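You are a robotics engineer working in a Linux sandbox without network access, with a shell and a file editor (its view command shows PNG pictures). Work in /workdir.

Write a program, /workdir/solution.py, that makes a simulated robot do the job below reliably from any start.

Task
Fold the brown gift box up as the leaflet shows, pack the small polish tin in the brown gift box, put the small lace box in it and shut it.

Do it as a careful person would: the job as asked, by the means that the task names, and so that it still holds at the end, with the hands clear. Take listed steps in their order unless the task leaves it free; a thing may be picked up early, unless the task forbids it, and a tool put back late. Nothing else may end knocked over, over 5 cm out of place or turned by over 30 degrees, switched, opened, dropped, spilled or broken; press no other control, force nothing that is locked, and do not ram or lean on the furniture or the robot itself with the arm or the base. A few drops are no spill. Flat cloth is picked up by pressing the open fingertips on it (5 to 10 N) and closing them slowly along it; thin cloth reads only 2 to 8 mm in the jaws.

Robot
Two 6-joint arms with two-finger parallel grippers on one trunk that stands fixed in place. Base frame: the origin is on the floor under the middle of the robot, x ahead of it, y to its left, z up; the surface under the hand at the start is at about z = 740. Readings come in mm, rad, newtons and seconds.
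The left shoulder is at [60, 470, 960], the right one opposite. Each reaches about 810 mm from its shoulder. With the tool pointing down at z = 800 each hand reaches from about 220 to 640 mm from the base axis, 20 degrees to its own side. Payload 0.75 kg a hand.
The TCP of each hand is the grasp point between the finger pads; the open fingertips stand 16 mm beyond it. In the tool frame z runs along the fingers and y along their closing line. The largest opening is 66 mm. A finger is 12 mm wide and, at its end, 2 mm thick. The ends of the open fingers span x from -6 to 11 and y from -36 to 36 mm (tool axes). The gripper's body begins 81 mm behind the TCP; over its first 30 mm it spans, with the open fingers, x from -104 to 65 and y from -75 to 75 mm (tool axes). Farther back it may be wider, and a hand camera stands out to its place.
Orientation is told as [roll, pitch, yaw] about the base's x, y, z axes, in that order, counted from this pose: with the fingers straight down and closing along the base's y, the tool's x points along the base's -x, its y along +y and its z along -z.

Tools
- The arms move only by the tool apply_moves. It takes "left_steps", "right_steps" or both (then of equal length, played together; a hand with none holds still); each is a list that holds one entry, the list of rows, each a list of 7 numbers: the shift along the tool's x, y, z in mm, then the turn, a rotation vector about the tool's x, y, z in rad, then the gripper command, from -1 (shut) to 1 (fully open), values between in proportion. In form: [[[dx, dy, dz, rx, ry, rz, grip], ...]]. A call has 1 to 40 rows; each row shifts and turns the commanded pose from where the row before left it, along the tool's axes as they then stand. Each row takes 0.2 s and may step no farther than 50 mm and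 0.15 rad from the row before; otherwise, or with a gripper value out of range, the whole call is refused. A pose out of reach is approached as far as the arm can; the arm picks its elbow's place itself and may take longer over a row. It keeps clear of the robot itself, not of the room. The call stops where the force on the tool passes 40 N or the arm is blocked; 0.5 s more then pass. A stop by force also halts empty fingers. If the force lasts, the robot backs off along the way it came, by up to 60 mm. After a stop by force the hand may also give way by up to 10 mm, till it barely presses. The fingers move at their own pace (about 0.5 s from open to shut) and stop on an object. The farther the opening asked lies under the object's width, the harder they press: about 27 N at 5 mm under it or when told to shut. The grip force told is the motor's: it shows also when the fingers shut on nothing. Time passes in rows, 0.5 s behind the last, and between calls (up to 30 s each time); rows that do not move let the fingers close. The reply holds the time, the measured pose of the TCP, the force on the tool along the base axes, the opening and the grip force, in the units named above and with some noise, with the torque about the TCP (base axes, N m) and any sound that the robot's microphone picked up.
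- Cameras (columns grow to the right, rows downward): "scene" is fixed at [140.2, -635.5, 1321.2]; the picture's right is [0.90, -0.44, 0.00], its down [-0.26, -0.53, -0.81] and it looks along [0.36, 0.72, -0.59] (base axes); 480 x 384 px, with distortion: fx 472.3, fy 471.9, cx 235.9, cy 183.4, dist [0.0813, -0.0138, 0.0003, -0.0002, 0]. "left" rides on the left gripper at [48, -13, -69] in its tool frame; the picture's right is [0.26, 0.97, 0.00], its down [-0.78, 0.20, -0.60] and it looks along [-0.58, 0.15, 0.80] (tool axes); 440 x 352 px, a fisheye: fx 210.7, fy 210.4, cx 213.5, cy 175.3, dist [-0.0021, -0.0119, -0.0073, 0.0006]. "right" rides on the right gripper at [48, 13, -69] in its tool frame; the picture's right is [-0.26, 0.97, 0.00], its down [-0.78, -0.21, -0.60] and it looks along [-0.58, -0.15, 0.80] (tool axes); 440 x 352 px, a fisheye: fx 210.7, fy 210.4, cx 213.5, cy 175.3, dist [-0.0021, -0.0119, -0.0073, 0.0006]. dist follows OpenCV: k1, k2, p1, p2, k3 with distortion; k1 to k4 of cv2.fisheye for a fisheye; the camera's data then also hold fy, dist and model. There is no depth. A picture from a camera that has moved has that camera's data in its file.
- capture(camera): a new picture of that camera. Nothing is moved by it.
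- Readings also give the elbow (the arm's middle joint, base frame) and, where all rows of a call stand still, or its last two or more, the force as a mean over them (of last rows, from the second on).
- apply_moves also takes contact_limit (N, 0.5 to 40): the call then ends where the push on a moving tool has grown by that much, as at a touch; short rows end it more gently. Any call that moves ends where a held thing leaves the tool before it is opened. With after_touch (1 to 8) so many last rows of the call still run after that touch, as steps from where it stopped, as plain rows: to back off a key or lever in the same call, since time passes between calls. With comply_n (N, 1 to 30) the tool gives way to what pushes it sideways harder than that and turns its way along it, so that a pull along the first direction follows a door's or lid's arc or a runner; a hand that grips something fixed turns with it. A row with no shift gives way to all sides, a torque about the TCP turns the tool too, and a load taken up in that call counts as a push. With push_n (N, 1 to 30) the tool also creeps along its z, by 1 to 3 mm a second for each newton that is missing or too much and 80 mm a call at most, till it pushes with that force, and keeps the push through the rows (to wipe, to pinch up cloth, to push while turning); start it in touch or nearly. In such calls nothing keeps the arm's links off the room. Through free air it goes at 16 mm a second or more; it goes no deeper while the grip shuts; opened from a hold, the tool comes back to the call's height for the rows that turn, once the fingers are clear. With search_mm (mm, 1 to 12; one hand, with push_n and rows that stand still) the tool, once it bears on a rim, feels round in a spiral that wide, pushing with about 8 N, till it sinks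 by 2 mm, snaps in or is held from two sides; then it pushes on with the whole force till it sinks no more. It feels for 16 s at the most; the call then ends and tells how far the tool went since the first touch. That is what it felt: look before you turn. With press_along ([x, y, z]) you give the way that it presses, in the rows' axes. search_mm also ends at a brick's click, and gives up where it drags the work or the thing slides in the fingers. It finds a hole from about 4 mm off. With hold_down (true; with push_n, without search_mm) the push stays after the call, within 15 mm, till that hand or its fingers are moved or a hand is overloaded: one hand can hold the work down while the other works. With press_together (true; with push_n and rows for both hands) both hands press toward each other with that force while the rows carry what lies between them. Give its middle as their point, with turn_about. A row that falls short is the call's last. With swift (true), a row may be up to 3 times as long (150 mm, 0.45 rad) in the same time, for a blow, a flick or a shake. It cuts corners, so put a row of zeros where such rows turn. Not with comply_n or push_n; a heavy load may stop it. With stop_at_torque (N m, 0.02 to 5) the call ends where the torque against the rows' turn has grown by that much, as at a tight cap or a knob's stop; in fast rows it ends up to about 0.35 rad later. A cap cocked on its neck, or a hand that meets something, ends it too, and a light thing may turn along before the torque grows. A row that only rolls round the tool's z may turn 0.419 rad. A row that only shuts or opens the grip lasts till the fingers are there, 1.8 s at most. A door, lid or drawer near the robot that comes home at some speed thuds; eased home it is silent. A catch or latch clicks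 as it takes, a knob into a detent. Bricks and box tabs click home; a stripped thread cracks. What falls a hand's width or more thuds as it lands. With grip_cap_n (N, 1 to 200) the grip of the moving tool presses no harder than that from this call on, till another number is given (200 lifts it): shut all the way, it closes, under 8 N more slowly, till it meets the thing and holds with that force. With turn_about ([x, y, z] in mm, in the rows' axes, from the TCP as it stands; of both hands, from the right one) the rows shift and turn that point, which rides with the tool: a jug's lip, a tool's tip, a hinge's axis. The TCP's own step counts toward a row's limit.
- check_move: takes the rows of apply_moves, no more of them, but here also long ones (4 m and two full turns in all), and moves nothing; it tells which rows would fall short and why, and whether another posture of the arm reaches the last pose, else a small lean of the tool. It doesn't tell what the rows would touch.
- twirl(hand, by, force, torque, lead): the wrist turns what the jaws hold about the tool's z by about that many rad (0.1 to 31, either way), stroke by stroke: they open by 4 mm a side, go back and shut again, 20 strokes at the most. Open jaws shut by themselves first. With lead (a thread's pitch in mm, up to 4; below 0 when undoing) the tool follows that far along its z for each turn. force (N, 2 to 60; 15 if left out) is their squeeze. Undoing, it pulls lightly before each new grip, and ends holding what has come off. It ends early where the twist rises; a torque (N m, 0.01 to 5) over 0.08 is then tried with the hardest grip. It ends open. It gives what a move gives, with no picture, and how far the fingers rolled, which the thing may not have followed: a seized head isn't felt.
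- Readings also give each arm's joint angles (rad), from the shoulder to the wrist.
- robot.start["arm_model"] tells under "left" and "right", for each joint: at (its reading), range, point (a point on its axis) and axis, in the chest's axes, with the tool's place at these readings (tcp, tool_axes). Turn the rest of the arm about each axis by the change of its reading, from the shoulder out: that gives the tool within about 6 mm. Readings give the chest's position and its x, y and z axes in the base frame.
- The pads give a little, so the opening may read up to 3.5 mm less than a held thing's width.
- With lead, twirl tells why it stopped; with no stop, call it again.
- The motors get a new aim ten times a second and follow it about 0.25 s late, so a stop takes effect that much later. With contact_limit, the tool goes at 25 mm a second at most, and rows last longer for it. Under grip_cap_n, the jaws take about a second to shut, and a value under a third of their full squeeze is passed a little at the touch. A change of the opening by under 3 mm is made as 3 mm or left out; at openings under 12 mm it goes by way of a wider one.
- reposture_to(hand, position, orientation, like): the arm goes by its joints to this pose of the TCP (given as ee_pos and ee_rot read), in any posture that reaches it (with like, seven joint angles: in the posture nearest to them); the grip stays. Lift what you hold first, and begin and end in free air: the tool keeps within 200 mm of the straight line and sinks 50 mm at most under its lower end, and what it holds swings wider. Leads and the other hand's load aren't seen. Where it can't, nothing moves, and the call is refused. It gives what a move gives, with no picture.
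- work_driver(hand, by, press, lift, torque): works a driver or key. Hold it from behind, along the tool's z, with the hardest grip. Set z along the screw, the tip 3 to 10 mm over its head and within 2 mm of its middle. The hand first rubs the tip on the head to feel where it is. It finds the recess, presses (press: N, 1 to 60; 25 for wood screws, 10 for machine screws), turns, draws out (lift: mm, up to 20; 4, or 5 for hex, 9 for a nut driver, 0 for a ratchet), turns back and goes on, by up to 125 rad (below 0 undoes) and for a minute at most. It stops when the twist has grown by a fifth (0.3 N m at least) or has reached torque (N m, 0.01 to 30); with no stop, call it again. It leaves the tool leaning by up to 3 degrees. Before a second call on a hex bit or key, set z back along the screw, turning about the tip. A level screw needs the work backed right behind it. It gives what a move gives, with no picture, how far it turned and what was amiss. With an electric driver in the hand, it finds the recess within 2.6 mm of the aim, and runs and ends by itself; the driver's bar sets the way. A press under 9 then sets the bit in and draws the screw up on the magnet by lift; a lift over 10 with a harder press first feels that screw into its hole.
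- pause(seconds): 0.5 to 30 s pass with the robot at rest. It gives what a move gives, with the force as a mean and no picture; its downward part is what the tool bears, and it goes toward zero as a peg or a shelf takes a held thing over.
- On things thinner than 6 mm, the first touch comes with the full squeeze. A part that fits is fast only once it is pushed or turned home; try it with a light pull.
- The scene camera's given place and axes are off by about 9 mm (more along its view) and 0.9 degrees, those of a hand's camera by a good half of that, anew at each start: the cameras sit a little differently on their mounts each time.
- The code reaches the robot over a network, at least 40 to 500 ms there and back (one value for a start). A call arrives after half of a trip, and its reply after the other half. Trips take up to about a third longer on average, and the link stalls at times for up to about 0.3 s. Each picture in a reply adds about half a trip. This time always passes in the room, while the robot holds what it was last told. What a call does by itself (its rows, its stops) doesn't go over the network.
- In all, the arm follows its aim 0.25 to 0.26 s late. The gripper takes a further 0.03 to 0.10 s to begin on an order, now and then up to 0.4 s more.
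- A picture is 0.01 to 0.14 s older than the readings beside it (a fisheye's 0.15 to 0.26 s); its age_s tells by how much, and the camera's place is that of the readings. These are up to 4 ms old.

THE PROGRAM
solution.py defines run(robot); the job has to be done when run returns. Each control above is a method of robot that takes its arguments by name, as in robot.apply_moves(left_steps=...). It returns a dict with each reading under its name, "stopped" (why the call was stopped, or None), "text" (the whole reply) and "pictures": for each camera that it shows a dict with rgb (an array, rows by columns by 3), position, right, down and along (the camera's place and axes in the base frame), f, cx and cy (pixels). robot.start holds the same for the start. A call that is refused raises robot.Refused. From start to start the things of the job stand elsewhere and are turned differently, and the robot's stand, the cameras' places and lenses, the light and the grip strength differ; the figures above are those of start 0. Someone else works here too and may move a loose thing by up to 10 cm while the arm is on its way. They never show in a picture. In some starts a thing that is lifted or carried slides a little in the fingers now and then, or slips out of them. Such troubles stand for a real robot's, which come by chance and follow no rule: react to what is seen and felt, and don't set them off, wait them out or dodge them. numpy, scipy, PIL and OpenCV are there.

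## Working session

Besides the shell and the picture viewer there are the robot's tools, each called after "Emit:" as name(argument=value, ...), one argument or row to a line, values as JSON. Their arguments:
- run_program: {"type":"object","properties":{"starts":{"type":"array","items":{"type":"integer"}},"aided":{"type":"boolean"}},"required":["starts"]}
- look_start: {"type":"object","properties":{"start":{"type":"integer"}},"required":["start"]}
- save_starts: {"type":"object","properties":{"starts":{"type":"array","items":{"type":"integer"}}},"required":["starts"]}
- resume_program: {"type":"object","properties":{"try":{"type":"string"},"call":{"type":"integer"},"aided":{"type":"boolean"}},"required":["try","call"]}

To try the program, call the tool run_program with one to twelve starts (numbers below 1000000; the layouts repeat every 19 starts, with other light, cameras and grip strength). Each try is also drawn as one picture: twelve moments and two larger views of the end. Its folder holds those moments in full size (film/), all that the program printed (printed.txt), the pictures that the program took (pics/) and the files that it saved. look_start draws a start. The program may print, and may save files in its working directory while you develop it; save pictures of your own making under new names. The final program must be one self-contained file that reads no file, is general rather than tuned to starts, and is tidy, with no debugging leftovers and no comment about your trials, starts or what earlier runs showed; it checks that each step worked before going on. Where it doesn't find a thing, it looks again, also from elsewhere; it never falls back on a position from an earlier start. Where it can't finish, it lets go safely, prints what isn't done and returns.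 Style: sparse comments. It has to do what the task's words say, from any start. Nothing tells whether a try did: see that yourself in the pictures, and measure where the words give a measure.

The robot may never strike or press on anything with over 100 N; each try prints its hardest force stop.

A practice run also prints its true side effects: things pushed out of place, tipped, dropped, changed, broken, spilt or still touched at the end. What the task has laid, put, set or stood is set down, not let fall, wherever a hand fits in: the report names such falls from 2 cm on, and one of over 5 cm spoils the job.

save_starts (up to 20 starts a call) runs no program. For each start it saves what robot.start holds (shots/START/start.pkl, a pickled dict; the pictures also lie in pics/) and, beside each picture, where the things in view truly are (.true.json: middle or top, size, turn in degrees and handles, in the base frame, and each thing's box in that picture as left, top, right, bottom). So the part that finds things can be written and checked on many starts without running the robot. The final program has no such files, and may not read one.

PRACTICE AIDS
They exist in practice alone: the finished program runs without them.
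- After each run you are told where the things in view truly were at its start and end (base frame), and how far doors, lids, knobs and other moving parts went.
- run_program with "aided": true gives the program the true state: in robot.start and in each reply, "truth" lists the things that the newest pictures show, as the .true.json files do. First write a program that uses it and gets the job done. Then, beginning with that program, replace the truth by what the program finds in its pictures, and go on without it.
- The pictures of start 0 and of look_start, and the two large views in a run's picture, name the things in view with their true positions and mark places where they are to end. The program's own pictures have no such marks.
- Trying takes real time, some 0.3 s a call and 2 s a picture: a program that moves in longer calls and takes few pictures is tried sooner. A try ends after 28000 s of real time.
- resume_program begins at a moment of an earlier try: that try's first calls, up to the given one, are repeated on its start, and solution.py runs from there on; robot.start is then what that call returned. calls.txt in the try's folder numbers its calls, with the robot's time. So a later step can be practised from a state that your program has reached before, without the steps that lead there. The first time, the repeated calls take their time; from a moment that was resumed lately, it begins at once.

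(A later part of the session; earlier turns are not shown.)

View /workdir/runs/071_start121/film.png

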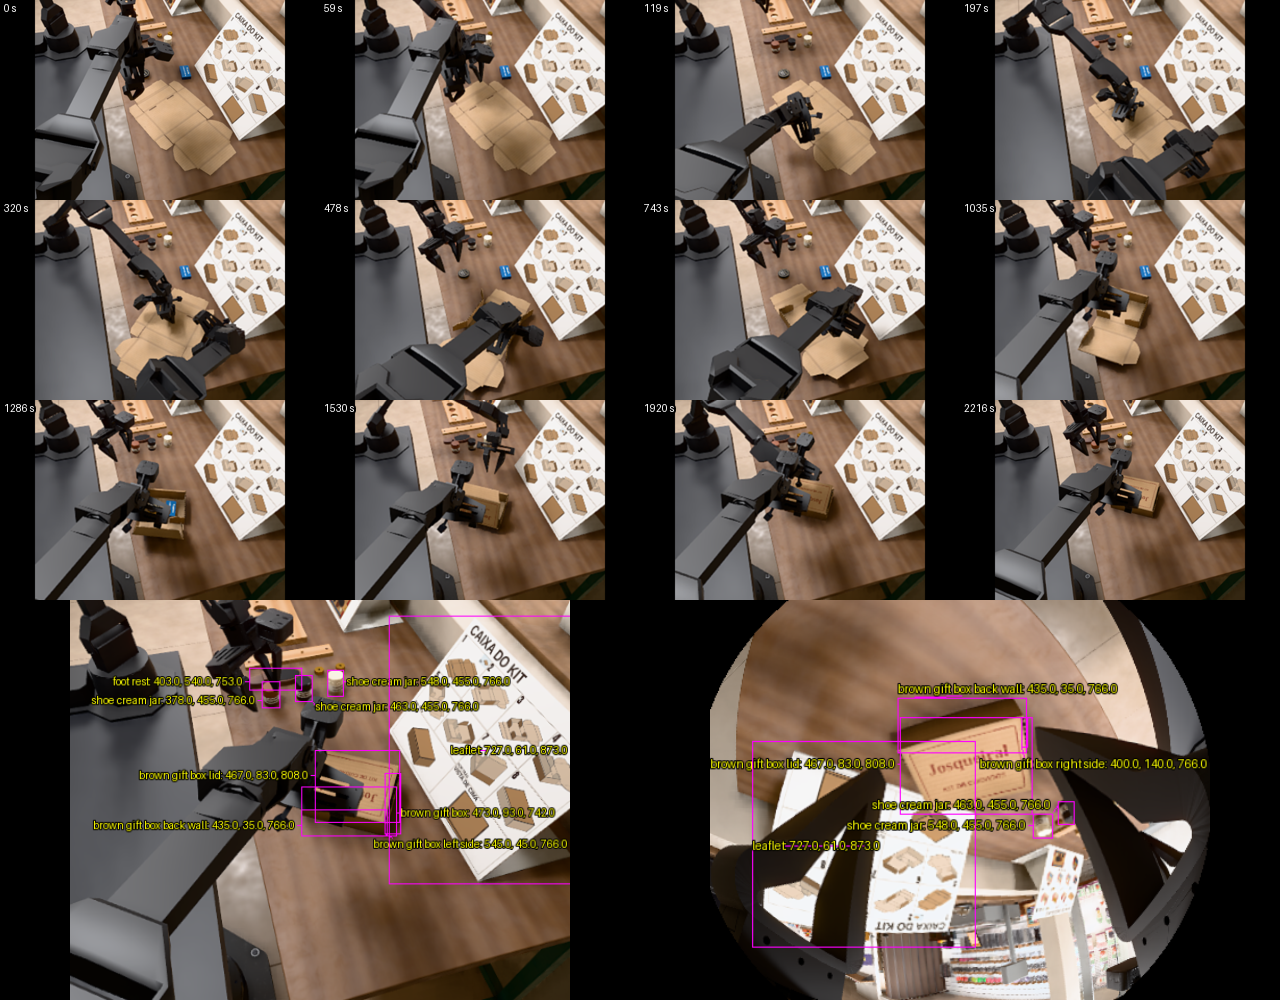

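```bash
cd /workdir; wc -l src/*.py; cat src/e_fold.py
```

```text
   155 src/a_geom.py
   117 src/b_arm.py
   211 src/c_move.py
   650 src/d_see.py
   572 src/e_fold.py
   130 src/f_pack.py
   304 src/g_job.py
  2139 total


PRESS, SPAN = 12., 295
STANCES = grid(range(-180, 180, 20), (5, 15, 25, 35, 45), range(-180, 180, 45))
SHUT_HEIGHT = 50.
PUSHED_EDGES = {0: (-134, 49), 90: (0, -167), 180: (134, 49), 270: (0, 277)}
ROLLED = {'front wall': 90, 'wall top': 90, 'inner wall': 90}


def family(name):
    """A panel with all that hang on it."""
    return [name] + [k for child in CREASES if PANELS[child][0] == name for k in family(child)]


def standoff(Rs, outward, normal, up):
    """How far a pad's tip stays from a face that the finger's last millimetres touch; outward is from its mate."""
    corners = np.array([(x, y, -u) for u in (0, up) for x in (-5 - .35 * u, 5 + .3 * u) for y in (.09 * u, 2 + .43 * u)])
    n = np.einsum('...ji,...j->...i', Rs, normal)
    n[..., 1] *= np.sign(np.einsum('...j,...j', Rs[..., 1], outward))
    return CARD / 2 - (n @ corners.T).min(-1)


def against(way, force, share=1.):
    """Waypoints for the hand that holds the box down: it leans against the other's pushes."""
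    return [to(force=-force * UP - share * push * [1, 1, 0]) for *_, push in way]


class Folder(Seer):
    def crease_frame(self, name):
        """Axes along the crease, outward and up, and its middle on the table."""
        _, at, axes, _ = PANELS[name]
        return self.box.axes() @ axes, self.box.at(at)

    def swung(self, name, angles):
        """A panel and all that hang on it, as blocks, at other angles."""
        return self.box.but(angles).blocks(set(PANELS) - set(family(name)))

    def plan_press(self, hand, spots, blocks, balls, height=CARD, order=.05, edge=8):
        """Where and how the shut fingers can press the card at one of the spots, given on the flat blank."""
        spots = self.box.at([(x, y, height) for x, y in spots])
        spots = spots[inside(self.rims, spots) > edge]
        Rs = aim(STANCES[:, 0], STANCES[:, 1], 0, STANCES[:, 2])
        liking = np.tile(STANCES[:, 1] / 60, len(spots)) + np.repeat(np.arange(len(spots)) * order, len(Rs))
        low = 5 * abs(Rs[:, 2, 0]) + 2 * abs(Rs[:, 2, 1])
        p = (spots[:, None] + low[:, None] * UP).reshape(-1, 3)
        Rs = np.tile(Rs, (len(spots), 1, 1))
        i, cost = self.choose(hand, np.stack([p, p + 50 * UP, hover(p, Rs)], 1), Rs, 0., liking, blocks, balls, span=SPAN)
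        return p[i], Rs[i], cost

    def press(self, hand, p, R, force=PRESS, slow=14, exact=False):
        self.travel(hand, hover(p, R), R, 0., self.box.blocks())
        self.move({hand: [to(p + 50 * UP), to(p + slow * UP)]}, 15, exact=exact)
        self.move({hand: [to(p), to(force=-force * UP)]}, 5, rest=1)

    def feel_table(self, hand, p):
        """How far from p the tip meets the table; the card is too thin to go by the pictures alone."""
        self.move({hand: to(p - UP, force=-6 * UP)}, 3, rest=2)
        off = self.arm[hand].tip()[0][2] - p[2]
        self.note('table', round(off, 1))  # dev
        return np.clip(off, -4.5, 5.5) * UP

    def scoops(self, name, tilts, places):
        """Tool axes with one pad facing the crease, and that finger's tip from the tips' middle at full width."""
        axes, _ = self.crease_frame(name)
        c = grid((0,), tilts, range(-48, 49, 8), (-90, 90), places)
        Rs = axes @ aim(c[:, 0] - 90, c[:, 1], c[:, 2], c[:, 3])
        finger = Rs[:, :, 1] * np.sign(Rs[:, :, 1] @ axes[:, 1])[:, None]
        return c, Rs, finger

    @staticmethod
    def under(length, angle, tilt):
        """Where the tip is, outward and up from the crease, with the panel on it at this angle."""
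        t, ramp = rad(angle), rad(85 - tilt)
        slope = np.maximum(t, ramp)
        depth = np.interp(angle, (40, 100), (20, 11))
        out = length * np.cos(t) - depth * np.cos(slope) + CARD / 2 * np.sin(t)
        return out, np.maximum(2, length * np.sin(t) - depth * np.sin(slope) + CARD / 2 * (1 - np.cos(t)))

    def flat_under(self, name):
        """The box as it stands while the panel's parent is pressed to the table."""
        if PANELS[name][0] == 'lid':
            return self.box.but({'rock': max(self.box['lid'] - 6, 0), 'lid': max(self.box['lid'] - 6, 0)})
        return self.box.but({'rock': 0})

    def plan_crease(self, hand, name, top, dwell):
        """The folding hand's tool axes and path, and the holding hand's poses."""
        parent, at, local, _ = PANELS[name]
        rocking = parent == 'base' and self.box[name] < 18 and self.box['rock'] < 3
        raised, flat = self.flat_under('lid flap') if rocking else self.box, self.flat_under(name)
        length = 101 if name == 'front wall' else length_of(name)
        axes, origin = self.crease_frame(name)
        places = (0, -30, 30, -50 * np.sign(local[1, 0])) if 'side' in name else (0, -15, 10) if 'wing' in name else (0, -25, 25)
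        c, Rs, finger = self.scoops(name, (30, 36, 42, 48), places)
        drop = 5 * abs(Rs[:, 2, 0])

        def middle(out, up, width=WIDE):
            return origin + np.stack([c[:, 4], out + 0 * drop, up + drop], -1) @ axes.T - finger * width / 2

        edge = raised.on(name, at + np.c_[c[:, 4], c[:, 4] * 0 + length, c[:, 4] * 0] @ local.T)
        edge = (edge - origin) @ axes
        gap = -finger[:, 2] * WIDE
        entry = np.maximum(edge[:, 2] - np.minimum(gap * .6, 20), 2)
        inward = (edge[:, 2] - entry - 3) * np.tan(rad(c[:, 1] + 5))
        outside = middle(edge[:, 1] + 14, entry)
        way = np.stack([hover(outside, Rs), outside + 50 * UP, outside, middle(edge[:, 1] - inward, entry)], 1)
        angles = np.linspace(25, top, int(top / 10))
        widths = np.interp(angles, (70, 130), (WIDE, 24))
        arc = np.stack([middle(*self.under(length, t, c[:, 1]), w) for t, w in zip(angles, widths)], 1)
        liking = ((c[:, 1] - 44) / 9) ** 2 + abs(c[:, 2]) / 60 + np.maximum(0, 22 - edge[:, 2]) / 6 + 9 * (gap < 19)
        blocks = flat.blocks(family(name)) + raised.blocks(family(name) + ['base', parent])
        i, cost = self.choose(hand, np.concatenate([way, arc[:, ::-3]], 1), Rs, np.r_[[WIDE] * 4, widths[::-3]], liking, blocks)

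        swept = self.arm[hand].balls(arc[i, ::-2], Rs[i], widths[::-2])
        blocks = flat.blocks([parent]) + [b for t in (60, 100, 140, top) if t <= top for b in self.swung(name, {**flat.v, name: t})]
        spots = [(at + local @ (a, -d, 0))[:2] for d in (47, 67, 87, 107) for a in (0, 30, -30, 52, -52)]
        spots = [(x, y) for x, y in spots if parent == 'base' or abs(x) < 60 and 150 < y < 205]
        *hold, more = self.plan_press(OTHER[hand], spots, blocks, swept, **({} if parent == 'base' else dict(order=.15, edge=50)))
        rocker = None
        if rocking:
            spots = [(x, y) for y in (165, 145, 190) for x in (0, 35, -35, 65, -65)]
            rocker = self.plan_press(OTHER[hand], spots, raised.blocks(['lid']), self.arm[hand].balls(way[i], Rs[i], WIDE))[:2]
        return dict(name=name, top=top, dwell=dwell, R=Rs[i], way=way[i], arc=list(zip(arc[i], widths, angles)),
                    hold=hold, rocker=rocker, wedged=hand, cost=cost + more)

    def crease(self, hand, plan):
        """Gets a finger under the panel and folds it over while the other hand holds its parent down."""
        other, name, rocker, lid = OTHER[hand], plan['name'], plan['rocker'], self.box['lid']
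        if rocker:
            # Pressing the raised lid flat tips the base up, which lets the finger in.
            self.press(other, *rocker, 4, 40)
            self.box = self.flat_under('lid flap')
            self.glance(hand, loose={'rock': (0, 24), 'lid': (0, 24)})
            if self.box['rock'] < 4:
                raise Trouble('the base does not tip up')
            plan = self.plan_crease(hand, name, plan['top'], plan['dwell'])
        way = plan['way']
        self.travel(hand, way[0], plan['R'], WIDE, self.box.blocks())
        self.move({hand: [to(way[1]), to(way[2])]}, 12, exact=True)
        self.move({hand: to(way[3])}, 6)
        if rocker:
            self.rise(other)
            self.box = self.box.but({'rock': 0, 'lid': lid})
        hold = PRESS if PANELS[name][0] == 'base' else 16
        self.press(other, *plan['hold'], hold, 35)
        self.note('held')  # dev
        axes, begin, moved = self.crease_frame(name)[0], self.box[name], 0
        if 'wing' in name:
            self.box = self.flat_under(name).but({name: max(begin, 20)})
            moved = self.drift(hand, PANELS[name][1], {'rock': (4, 20), 'lid': (4, 20)})
        ahead = [to(p + moved, None, w, np.interp(t, (115, 150), (2, 5)) * axes @ [0, -np.sin(rad(t)), np.cos(rad(t))])
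                 for p, w, t in plan['arc'] if t > begin - 10]
        for k in range(0, len(ahead), 3):
            self.move({hand: ahead[k:k + 3], other: against(ahead[k:k + 3], hold, .6)}, 7)
        self.note('top')  # dev
        if plan['dwell']:
            self.pause(plan['dwell'])
        stays = max(.55 * plan['top'] - 4, begin)
        back = [to(p + moved, None, w, np.zeros(3)) for p, w, t in plan['arc'] if t > stays - 30][::-1]
        self.move({hand: back + [to(back[-1][0] + 6 * axes[:, 1])], other: to(force=-hold * UP)}, 9)
        self.rise(hand)
        self.rise(other)

    def plan_lift(self, hand, place):
        """One pad bears on the far edge of the lid's flap and carries it up by friction."""
        axes, origin = self.crease_frame('lid')
        c, Rs, finger = self.scoops('lid', (12, 18), (place,))
        drop = 5 * abs(Rs[:, 2, 0])
        reach = length_of('lid') + length_of('lid flap')

        def middle(radius, t):
            at = np.stack([c[:, 4], radius * np.cos(t) + 0 * drop, radius * np.sin(t) + drop], -1)
            return origin + at @ axes.T - finger * WIDE / 2

        angles = rad(np.r_[self.box['lid'] * (self.box['lid'] > 3) + np.array([0, 5]), 20, 30, 40, 48, 55])
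        outside = middle(reach + 9, angles[0])
        ways = np.stack([hover(outside, Rs), outside + 15 * UP, outside] + [middle(reach - .5, t) for t in angles]
                        + [middle(reach + 30, angles[-1])], 1)
        liking = abs(c[:, 1] - 12) / 60 + abs(c[:, 2]) / 15 + abs(c[:, 4]) / 100
        i, cost = self.choose(hand, ways, Rs, WIDE, liking, [], span=SPAN)
        blocks = self.box.but({'lid': 60}).blocks(['back wall', 'base'])
        swept = self.arm[hand].balls(ways[i, 2:], Rs[i], WIDE)
        spots = [(place + x, y) for x in (0, 25, -25) for y in (88, 45, 0)]
        *hold, more = self.plan_press(OTHER[hand], spots, blocks, swept, order=.2)
        pushes = [-7 * axes @ [0, np.cos(t), np.sin(t)] for t in angles]
        return dict(R=Rs[i], way=ways[i], pushes=pushes, hold=hold, cost=cost + more)

    def lift_lid(self, hand, plan):
        """Bends the lid's crease till it keeps an angle: that makes the lid a handle and a lever."""
        other, pushes = OTHER[hand], plan['pushes']
        self.press(other, *plan['hold'], 18)
        self.travel(hand, plan['way'][0], plan['R'], WIDE, self.box.blocks(), rest=2)
        way = plan['way'] + self.drift(hand, PANELS['lid flap'][1])
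        self.move({hand: to(way[1])}, exact=True)
        way = way + self.feel_table(hand, way[2]) - .5 * UP
        self.move({hand: [to(way[2], force=-3 * UP), to(way[3], force=pushes[0] - 3 * UP)]}, 3, rest=1)
        self.note('touch', (self.box.axes().T @ (self.arm[hand].tip()[0] - way[3])).round(1))  # dev
        self.move({hand: [to(p, force=push) for p, push in zip(way[4:], pushes[1:])]}, 7)
        self.note('top')  # dev
        self.move({hand: [to(force=np.zeros(3)), to(way[-1])]}, 10)
        self.rise(other)

    def plan_push(self, hand, azimuth, distance):
        """Both fingertips bear on a straight edge of the flat blank, either side of its weight, and slide it along."""
        axes = self.box.axes() @ turn(2, rad(azimuth))
        c = grid(range(-40, 41, 10), (0, 180), (WIDE, 44), (0, -10, 10))
        Rs = axes @ aim(0, c[:, 0], 0, c[:, 1])
        p = self.box.at([*PUSHED_EDGES[azimuth], 0]) + np.c_[-5 + 0 * c[:, 3], c[:, 3], 5 * abs(Rs[:, 2, 0])] @ axes.T
        ahead = axes[:, 0]
        ways = np.stack([hover(p - 12 * ahead, Rs), p - 12 * ahead + 15 * UP, p - 12 * ahead, p + distance / 2 * ahead,
                         p + distance * ahead, hover(p + (distance - 8) * ahead, Rs)], 1)
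        liking = abs(c[:, 0]) / 30 + (WIDE - c[:, 2]) / 30 + abs(c[:, 3]) / 20
        i, cost = self.choose(hand, ways, Rs, c[:, 2:3], liking, [], jump=1, span=SPAN)
        x, y, _ = self.box.at([0, 0, 0]) + distance * ahead
        return dict(way=ways[i], R=Rs[i], width=c[i, 2], ahead=ahead, after={'x': x, 'y': y}, cost=cost)

    def push(self, hand, plan):
        way, ahead = plan['way'], plan['ahead']
        self.make_way(hand, way, [plan['R']] * len(way), WIDE, self.box.blocks())
        self.travel(hand, way[0], plan['R'], plan['width'], self.box.blocks())
        self.move({hand: to(way[1])}, exact=True)
        way = way + self.feel_table(hand, way[2])
        self.move({hand: [to(way[2], force=-2 * UP), to(way[4], force=-2 * UP + 2 * ahead)]}, 6, rest=2)
        self.note('pushed')  # dev
        self.move({hand: to(way[4] - 8 * ahead, force=np.zeros(3))}, 4)
        self.rise(hand)

    def handles(self):
        """Where the blank can be gripped: panel, tool axes, liking, the way in and the lift."""
        found = []
        if self.box['lid flap'] < 40:
            c, Rs, _ = self.scoops('lid flap', (36, 44, 52), (0, 25, -25, 45, -45))
            out = self.box.axes()[:, 1]
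            p = self.box.on('lid flap', np.c_[c[:, 4], c[:, 4] * 0 + 260, c[:, 4] * 0])
            liking = 1 + abs(c[:, 1] - 46) / 15 + abs(c[:, 2]) / 40 + abs(c[:, 4]) / 100
            found.append(('lid', Rs, liking, [p + 70 * UP + 14 * out, p + 25 * UP + 14 * out, p], 25 * UP - 12 * out))
        for name in ('left side', 'right side', 'front wall'):
            if self.box[name] > 65 and (name != 'front wall' or self.box['inner wall'] > 80):
                axes, origin = self.crease_frame(name)
                c, Rs, _ = self.scoops(name, (0, 10, -10), (0, 22, -22))
                off = -3.3 if name == 'front wall' else 28 / np.tan(rad(self.box[name]))
                p = origin + np.c_[c[:, 4], c[:, 4] * 0 + off, c[:, 4] * 0 + 28] @ axes.T
                liking = abs(c[:, 1]) / 10 + abs(c[:, 2]) / 40 + abs(c[:, 4]) / 60
                found.append((name, Rs, liking, [p + 70 * UP, p + 32 * UP, p], 3 * UP))
        return found

    def plan_shift(self, hand, route):
        """A grip and a way that slide the box through these places."""
        start, plans = self.box.at([0, 0, 0]), []
        for name, Rs, liking, way, lift in self.handles():
            stages = [(self.box, p) for p in way] + [(box, way[-1] + lift) for box in route] + [(route[-1], p) for p in way[::-1]]
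            spins = [box.axes() @ self.box.axes().T for box, _ in stages]
< truncated lines 261-330 >
...terp(over, (110, 160), (36, 38)), 0] + t + c[:, 3:] * axes[:, 0]
            tip -= R[:, 2] * standoff(tool, finger, -R[:, 2], 10)[:, None]
            behind = (tip - box.on('front wall', [0, -114.7, -CARD / 2])) @ inward + np.interp(over, (60, 100, 150), (25, 14, 8))
            widths.append(np.clip(behind / (finger @ inward), 30, WIDE))
            ways.append(tip - finger * widths[-1][:, None] / 2)
            Rs.append(tool)
            pushes.append(R[:, 2] * np.interp(over, (5, 15, 40, 100, 150), (1, 4, 4, 2, 3)))
        ways = np.stack([ways[0] + 50 * UP - 30 * inward, ways[0] + 20 * pushes[0] / -norm(pushes[0])] + ways, 1)
        Rs, widths = np.stack(Rs[:1] * 2 + Rs, 1), np.stack(widths[:1] * 2 + widths, 1)
        liking = (24 - c[:, 0]) / 8 + (c[:, 1] / 28) ** 2
        blocks = self.box.blocks(family('front wall') + ['left front ear', 'right front ear'])
        i, cost = self.choose(hand, ways, Rs, widths, liking, blocks)
        swept = self.arm[hand].balls(ways[i, ::2], Rs[i, ::2], widths[i, ::2])
        spots = [(x, y) for x in (place * .6, 0, -place * .6) for y in (25, 40, 10)] + [(0, 54)]
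        blocks = self.box.blocks(['base']) + [b for over in (10, 35, 60, 90) for b in self.swung(
            'front wall', {'front wall': 92, 'wall top': over * .8, 'inner wall': over * .2})]
        *hold, more = self.plan_press(OTHER[hand], spots, blocks, swept)
        more += self.plan_seat(OTHER[hand], swept[-1])[2]
        way = [to(*w) for w in zip(ways[i], Rs[i], widths[i], [np.zeros(3)] * 2 + pushes)]
        return dict(way=way, down=2 + np.argmax(stages[:, 1] > 100), hold=hold, cost=cost + more,
                    sprung={'front wall': 50, 'wall top': 55, 'inner wall': 25})

    def plan_seat(self, hand, balls):
        """A press on the wall's top, with the fingertips lying across it."""
        box = self.box.but({**ROLLED, 'wall top': 70, 'inner wall': 110})
        c = grid((0, 180, 30, 150), (10, 20, 30, 38), (0, 10, -10), (90, -90, 60, -60, 120, -120), (50, -50, 62, -62, 72, -72))
        Rs = box.axes() @ aim(*c[:, :4].T)
        p = box.at(np.c_[c[:, 4], 0 * c[:, 4] - 61, 53 + 5 * abs(Rs[:, 2, 0])])
        liking = c[:, 1] / 40 + abs(c[:, 2]) / 15 + abs(Rs[:, :, 0] @ box.axes()[:, 0]) * 1.5 + (c[:, 0] % 180 > 0)
        liking[inside(self.rims, p) < 15] = np.inf
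        blocks = box.blocks(family('front wall') + ['left front ear', 'right front ear'])
        i, cost = self.choose(hand, np.stack([p, p + 50 * UP, hover(p, Rs)], 1), Rs, 0., liking, blocks, balls)
        return p[i], Rs[i], cost

    def roll(self, hand, plan):
        """Rolls the inner wall over the ears and presses its tabs into the floor."""
        other, arm, way = OTHER[hand], self.arm[hand], plan['way']
        self.press(other, *plan['hold'], force=20)
        self.travel(hand, *way[0][:3], self.box.blocks())
        self.move({hand: way[1]}, 12, exact=True)
        over, down = way[2:plan['down']], way[plan['down']:]
        self.move({hand: over, other: against(over, 20)}, 5, persist=2)
        self.note('over')  # dev
        self.move({hand: down, other: against(down, 20)}, 2.5, persist=3)
        self.note('down')  # dev
        if arm.tip()[0][2] - arm.goal()[0][2] > 20:
            raise Trouble('the inner wall does not go over')
        clicks = self.clicks
        self.pinch_wall(hand)
        self.rise(other)
        p, R = arm.tip()
        inward = R[:, 1] * np.sign(R[:, 1] @ self.box.axes()[:, 1])
        centre = p + inward * 63.3 - self.box.axes()[:, 0] * (self.box.axes()[:, 0] @ (p - self.box.at([0, 0, 0])))
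        self.box = self.box.but({'x': centre[0], 'y': centre[1], 'yaw': deg(np.arctan2(-inward[0], inward[1])) % 360, **ROLLED})
        self.press(other, *self.plan_seat(other, self.balls_of(hand))[:2], 12, exact=True)
        for force in (18, 21, 21):
            self.grip(hand, 0, 5, grip_cap_n=3)
            self.move({other: to(force=-force * UP)}, 5, rest=3)
            self.note('seat', arm.opening)  # dev
            self.move({other: to(force=-6 * UP)}, 5)
            if self.clicks > clicks:
                break
            self.grip(hand, 0, 5, grip_cap_n=200)
        self.grip(hand, 30, 4, grip_cap_n=200)
        self.note('seated')  # dev
        self.rise(other)
        self.home(other)
        self.rise(hand)

    def pinch_wall(self, hand):
        """The tabs drag on the floor, so the jaws go low and rock, which lifts the inner wall."""
        arm, along = self.arm[hand], self.box.axes()[:, 0]
        p, R = arm.goal()

        def rocked(angle, width=None, force=None):
            return {hand: to(p, from_vec(along * rad(angle)) @ R, width, force)}

        self.move({hand: to(force=-5 * UP), OTHER[hand]: to(force=-20 * UP)}, persist=2)
        for attempt in range(4):
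            self.grip(hand, 0, 5, persist=2)
            self.note('pinched', arm.opening)  # dev
            for angle in (4, 8, 12, 16):
                if arm.opening > 10.5:
                    self.move(rocked(angle, force=np.zeros(3)), 2, rest=1, persist=2)
            self.note('rocked', arm.opening)  # dev
            if arm.opening > 11:
                self.pause(5)
                self.note('waited', arm.opening)  # dev
            if arm.opening < 11:
                break
            p = p - 2 * UP * (attempt < 2)
            self.grip(hand, 28, 2, persist=2)
            self.move(rocked(-3, force=-4 * UP), 3, persist=2)
            self.bear_down(hand, 2)
            self.note('lowered', arm.opening)  # dev
        self.move(rocked(4, force=np.zeros(3)), 3, persist=2)
        self.note('level', arm.opening)  # dev
        if not 4 < arm.opening < 12:
            raise Trouble('the double wall is not between the fingers')

    def tipped(self, wall, lid):
        """The box tipped backward, with these angles in its creases and the lid flat on the table."""
        box = self.box.but({'rock': wall + lid, 'back wall': wall, 'lid': lid})
        x, y, z = self.box.at([0, LID_CREASE, CARD / 2]) - box.on('lid', [0, LID_CREASE, 0])
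        return box.but({'x': box['x'] + x, 'y': box['y'] + y, 'z': box['z'] + z})

    def plan_back(self, hand, side):
        """The jaws take a side wall and tip the whole box backward, while the lid is held down."""
        c = grid((44, 36, 28), (0, 8, -8), (0, 180), (-22, -8))
        stages = [(wall, 0) for wall in np.linspace(0, 84, 11)] + [(50, 34), (48, 14)]
        boxes = [self.tipped(*stage) for stage in stages]
        spots = np.c_[side * 86.6 + 0 * c[:, 3], c[:, 3], 27 + 0 * c[:, 3]]
        ways = np.stack([box.on('base', spots) for box in boxes], 1)
        ways = np.concatenate([ways[:, :1] + [75 * UP, 32 * UP], ways], 1)
        Rs = np.stack([box.frames()['base'][0] @ aim(90, *c[:, :3].T) for box in boxes[:1] * 2 + boxes], 1)
        widths = [36] * 2 + [0] * len(boxes)
        i, cost = self.choose(hand, ways, Rs, widths, (44 - c[:, 0]) / 20 + abs(c[:, 1]) / 8 + (c[:, 3] + 22) / 30, [], jump=1)
        blocks = [b for box in boxes[::5] for b in box.blocks(['back wall', 'lid'])]
        spots = [(-side * x, y) for y in (160, 190) for x in (0, 20, 35)]
        *hold, more = self.plan_press(OTHER[hand], spots, blocks, self.arm[hand].balls(ways[i, 2::2], Rs[i, 2::2], 0.), edge=35)
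        pushes = [self.box.axes() @ [0, min(wall / 6, 4.5), -wall / 13] for wall, _ in stages[:-2]]
        return dict(way=[to(*w, 0 * UP) for w in zip(ways[i], Rs[i], widths)], pushes=pushes, boxes=boxes, hold=hold, cost=cost + more)

    def raise_back(self, hand, plan):
        other, way, arc, boxes = OTHER[hand], plan['way'], plan['way'][2:], plan['boxes']
        flat = int(self.box['back wall'] / 8.4 + .5)
        self.travel(hand, *way[0][:3], self.box.blocks())
        self.move({hand: [way[1], to(arc[0][0])]}, 10)
        self.grip(hand, 0)
        self.move({hand: arc[:flat + 1]}, 8)
        self.box = boxes[flat]
        self.press(other, *plan['hold'], 18, 35)
        self.note('held', self.arm[hand].opening)  # dev
        ahead = [(*waypoint[:3], push) for waypoint, push in zip(arc, plan['pushes'])][flat:]
        self.move({hand: ahead, other: against(ahead, 18, .6)}, 7)
        self.note('top')  # dev
        self.pause(8)
        self.move({hand: arc[-2], other: to(force=-18 * UP)}, 6)
        self.note('lid')  # dev
        self.pause(6)
        self.move({hand: arc[-1]}, 8)
        self.box = boxes[-1]
        self.rise(other)
        self.home(other)
        self.note('free')  # dev
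        self.box = boxes[0]
        self.move({hand: arc[6::-1]}, 8)
        self.grip(hand, 30)
        self.move({hand: way[1::-1]}, 8)

    def closing(self, slope, flap=None, forward=0):
        """The box while its lid, at this angle from the table, is being shut."""
        wall = np.interp(slope, (self.box['back wall'] + self.box['lid'], 130), (self.box['back wall'], 90))
        x, y, _ = self.box.at([0, -forward, 0])
        return self.box.but({'x': x, 'y': y, 'rock': 0, 'back wall': wall, 'lid': slope - wall, 'lid flap': flap or self.box['lid flap']})

    def front_ways(self, slope):
        """For the hand in front: to be a stop, back for a look, round the flap and down with it, out, and onto the lid."""
        stages = [(slope, t, 30) for t in np.linspace(self.box['lid flap'] - 25, 122, 5)]
        stages += [(max(slope + 3, 154), 120, 28), (161, 116, 22), (168, 105, 13)]
        tuck = [self.closing(at, flap).on('lid flap', [0, 237.3 + lever, -CARD / 2 - 3.5]) for at, flap, lever in stages]
        stop, back, out, onto = [self.box.at([(0, y, z) for y, z in way]) for way in (
            [(-110, 100), (-86, 24), (-74, 24)], [(-100, 40), (-115, 130)], [(-76, 62), (-112, 130)], [(-36, 92), (-36, SHUT_HEIGHT + 3)])]
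        return stop, back, tuck, out, onto

    def plan_shut(self, hand):
        """One hand lies astride the lid's crease; the other is a stop, and then tucks the flap in."""
        axes = self.box.axes()
        begin = self.box['back wall'] + self.box['lid'] - 10
        slopes = np.r_[np.linspace(begin, 151, 8), 157, 163, 170]
        c = grid((0,), range(-24, 25, 8), (90, -90))
        ways, Rs, widths = [], [], []
        for slope in slopes:
            box = self.closing(slope)
            upper = box.on('lid', [0, LID_CREASE + 57, -CARD / 2 - 1.5])
            lower = self.closing(max(slope, 153)).on('back wall', [0, 102, -CARD / 2 - 2])
            across = axes.T @ (self.closing(max(slope, 153)).on('lid', [0, LID_CREASE + 57, -CARD / 2 - 1.5]) - lower)
            tool = axes @ aim(-90, np.interp(slope, (80, 153), (22, 0)) + deg(np.arctan2(across[2], -across[1])), c[:, 1], c[:, 2])
            finger = tool[:, :, 1] * np.sign(tool[:, 2:, 1])
            widths.append(norm(across) - np.interp(slope, (35, 70), (26, 0)))
            ways.append(upper - finger * widths[-1] / 2 - tool[:, :, 2] * 5 * abs(np.sin(rad(c[:, 1:2]))))
            Rs.append(tool)
        ways = np.stack([ways[0] + 40 * UP + 50 * axes[:, 1]] + ways, 1)
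        Rs, widths = np.stack(Rs[:1] + Rs, 1), widths[:1] + widths
        i, cost = self.choose(hand, ways, Rs, widths, abs(c[:, 1]) / 12, self.box.blocks(family('back wall') + ['base']))
        swept = self.arm[hand].balls(ways[i, -4:], Rs[i, -4:], widths[-4:])

        way = np.concatenate(self.front_ways(147))
        s = grid((90,), (36, 44, 52), range(-16, 17, 8), (0, 180))
        tools = axes @ aim(*s.T)
        liking = abs(s[:, 2]) / 10 + abs(s[:, 1] - 48) / 15
        k, more = self.choose(OTHER[hand], np.tile(way, (len(s), 1, 1)), tools, 30., liking, [], swept)
        return dict(way=[to(*w) for w in zip(ways[i], Rs[i], widths)], R=tools[k], wedged=OTHER[hand], cost=cost + more)

    def shut(self, hand, plan):
        other, way, ahead = OTHER[hand], plan['way'], self.box.axes()[:, 1]
        stop, back = self.front_ways(147)[:2]
        self.travel(other, stop[0], plan['R'], 30., self.box.blocks())
        self.move({other: [to(p) for p in stop[1:]]}, 8)
        self.travel(hand, *way[0][:3], self.box.blocks())
        self.move({hand: way[1]}, 10, exact=True)
        self.move({hand: way[2:8]}, 6, rest=2)
        # Going back up would overshoot and free the box, so what the hand is off comes out of the way still left.
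        lift = np.clip(way[7][0][2] - self.arm[hand].tip()[0][2] - 1, -5, 7) * UP
        way = [to(p + lift, R, width) for p, R, width, _ in way[8:]]
        self.move({hand: way[0]}, 6, rest=1)
        self.note('half', lift[2].round())  # dev
        self.move({other: [to(p) for p in back]}, 10, rest=2)
        seen = self.likeliest(other, [self.closing(slope, forward=4.5) for slope in range(137, 155)])
        self.box = self.box.but({'x': seen['x'], 'y': seen['y']})
        tuck, out, onto = self.front_ways(seen['back wall'] + seen['lid'])[2:]
        if self.spoil: self.spoil, tuck, out = False, [p + 45 * UP - 30 * ahead for p in tuck], out + [45 * UP - 20 * ahead, 0 * UP]  # dev
        self.move({other: to(tuck[0])}, 10, exact=True)
        for p, push in zip(tuck[1:5], (.5, 2, 3, 3.5)):
            self.move({other: to(p, force=push * ahead), hand: to(force=-.7 * push * ahead)}, 4, rest=1)
        self.note('tucked')  # dev
        for waypoint, p in zip(way[1:], tuck[5:]):
            self.move({hand: to(*waypoint[:3], -2.5 * ahead - 3 * UP), other: to(p, force=2.5 * ahead)}, 4, rest=1)
            self.note('down')  # dev
        self.bear_down(hand, 4, 2)
        self.move({other: to(out[0], force=np.zeros(3)), hand: to(force=self.arm[hand].force * UP)}, 3, rest=1)
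        self.move({other: to(out[1])}, 8, rest=2)
        self.note('out')  # dev
        seen = self.likeliest(other, [self.closing(slope, flap, forward) for slope in range(163, 183, 2)
                                      for flap in (40, 50, 60, 70, 90) for forward in (-3, 0, 3, 6)])
        # A flap that has stayed outside would be bent flat by the last press.
        if seen['lid flap'] > 80:
            self.move({other: to(onto[0])}, 8)
            self.move({other: to(onto[1])}, 3, rest=2)
            self.note('front')  # dev
            self.bear_down(other, 2)
        self.rise(hand)
        self.rise(other)

    def bear_down(self, hand, within, steps=4):
        """Presses harder, step by step, till the hand has come down to its goal."""
        arm = self.arm[hand]
        for _ in range(steps):
            if arm.tip()[0][2] - arm.goal()[0][2] < within:
                break
            self.move({hand: to(force=arm.force - 2.5 * UP)}, rest=2)
            self.note('bear')  # dev

    def plan_latch(self, hand):
        """A press on the front of a lid that is tucked in but stands ajar."""
        p, R, cost = self.plan_press(hand, [(0, -36)], self.box.blocks(['lid']), self.balls_of(OTHER[hand]), SHUT_HEIGHT)
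        return dict(p=p, R=R, cost=cost)

    def latch(self, hand, plan):
        self.press(hand, plan['p'], plan['R'], 0, 45)
        self.bear_down(hand, 2)
        self.rise(hand)
```

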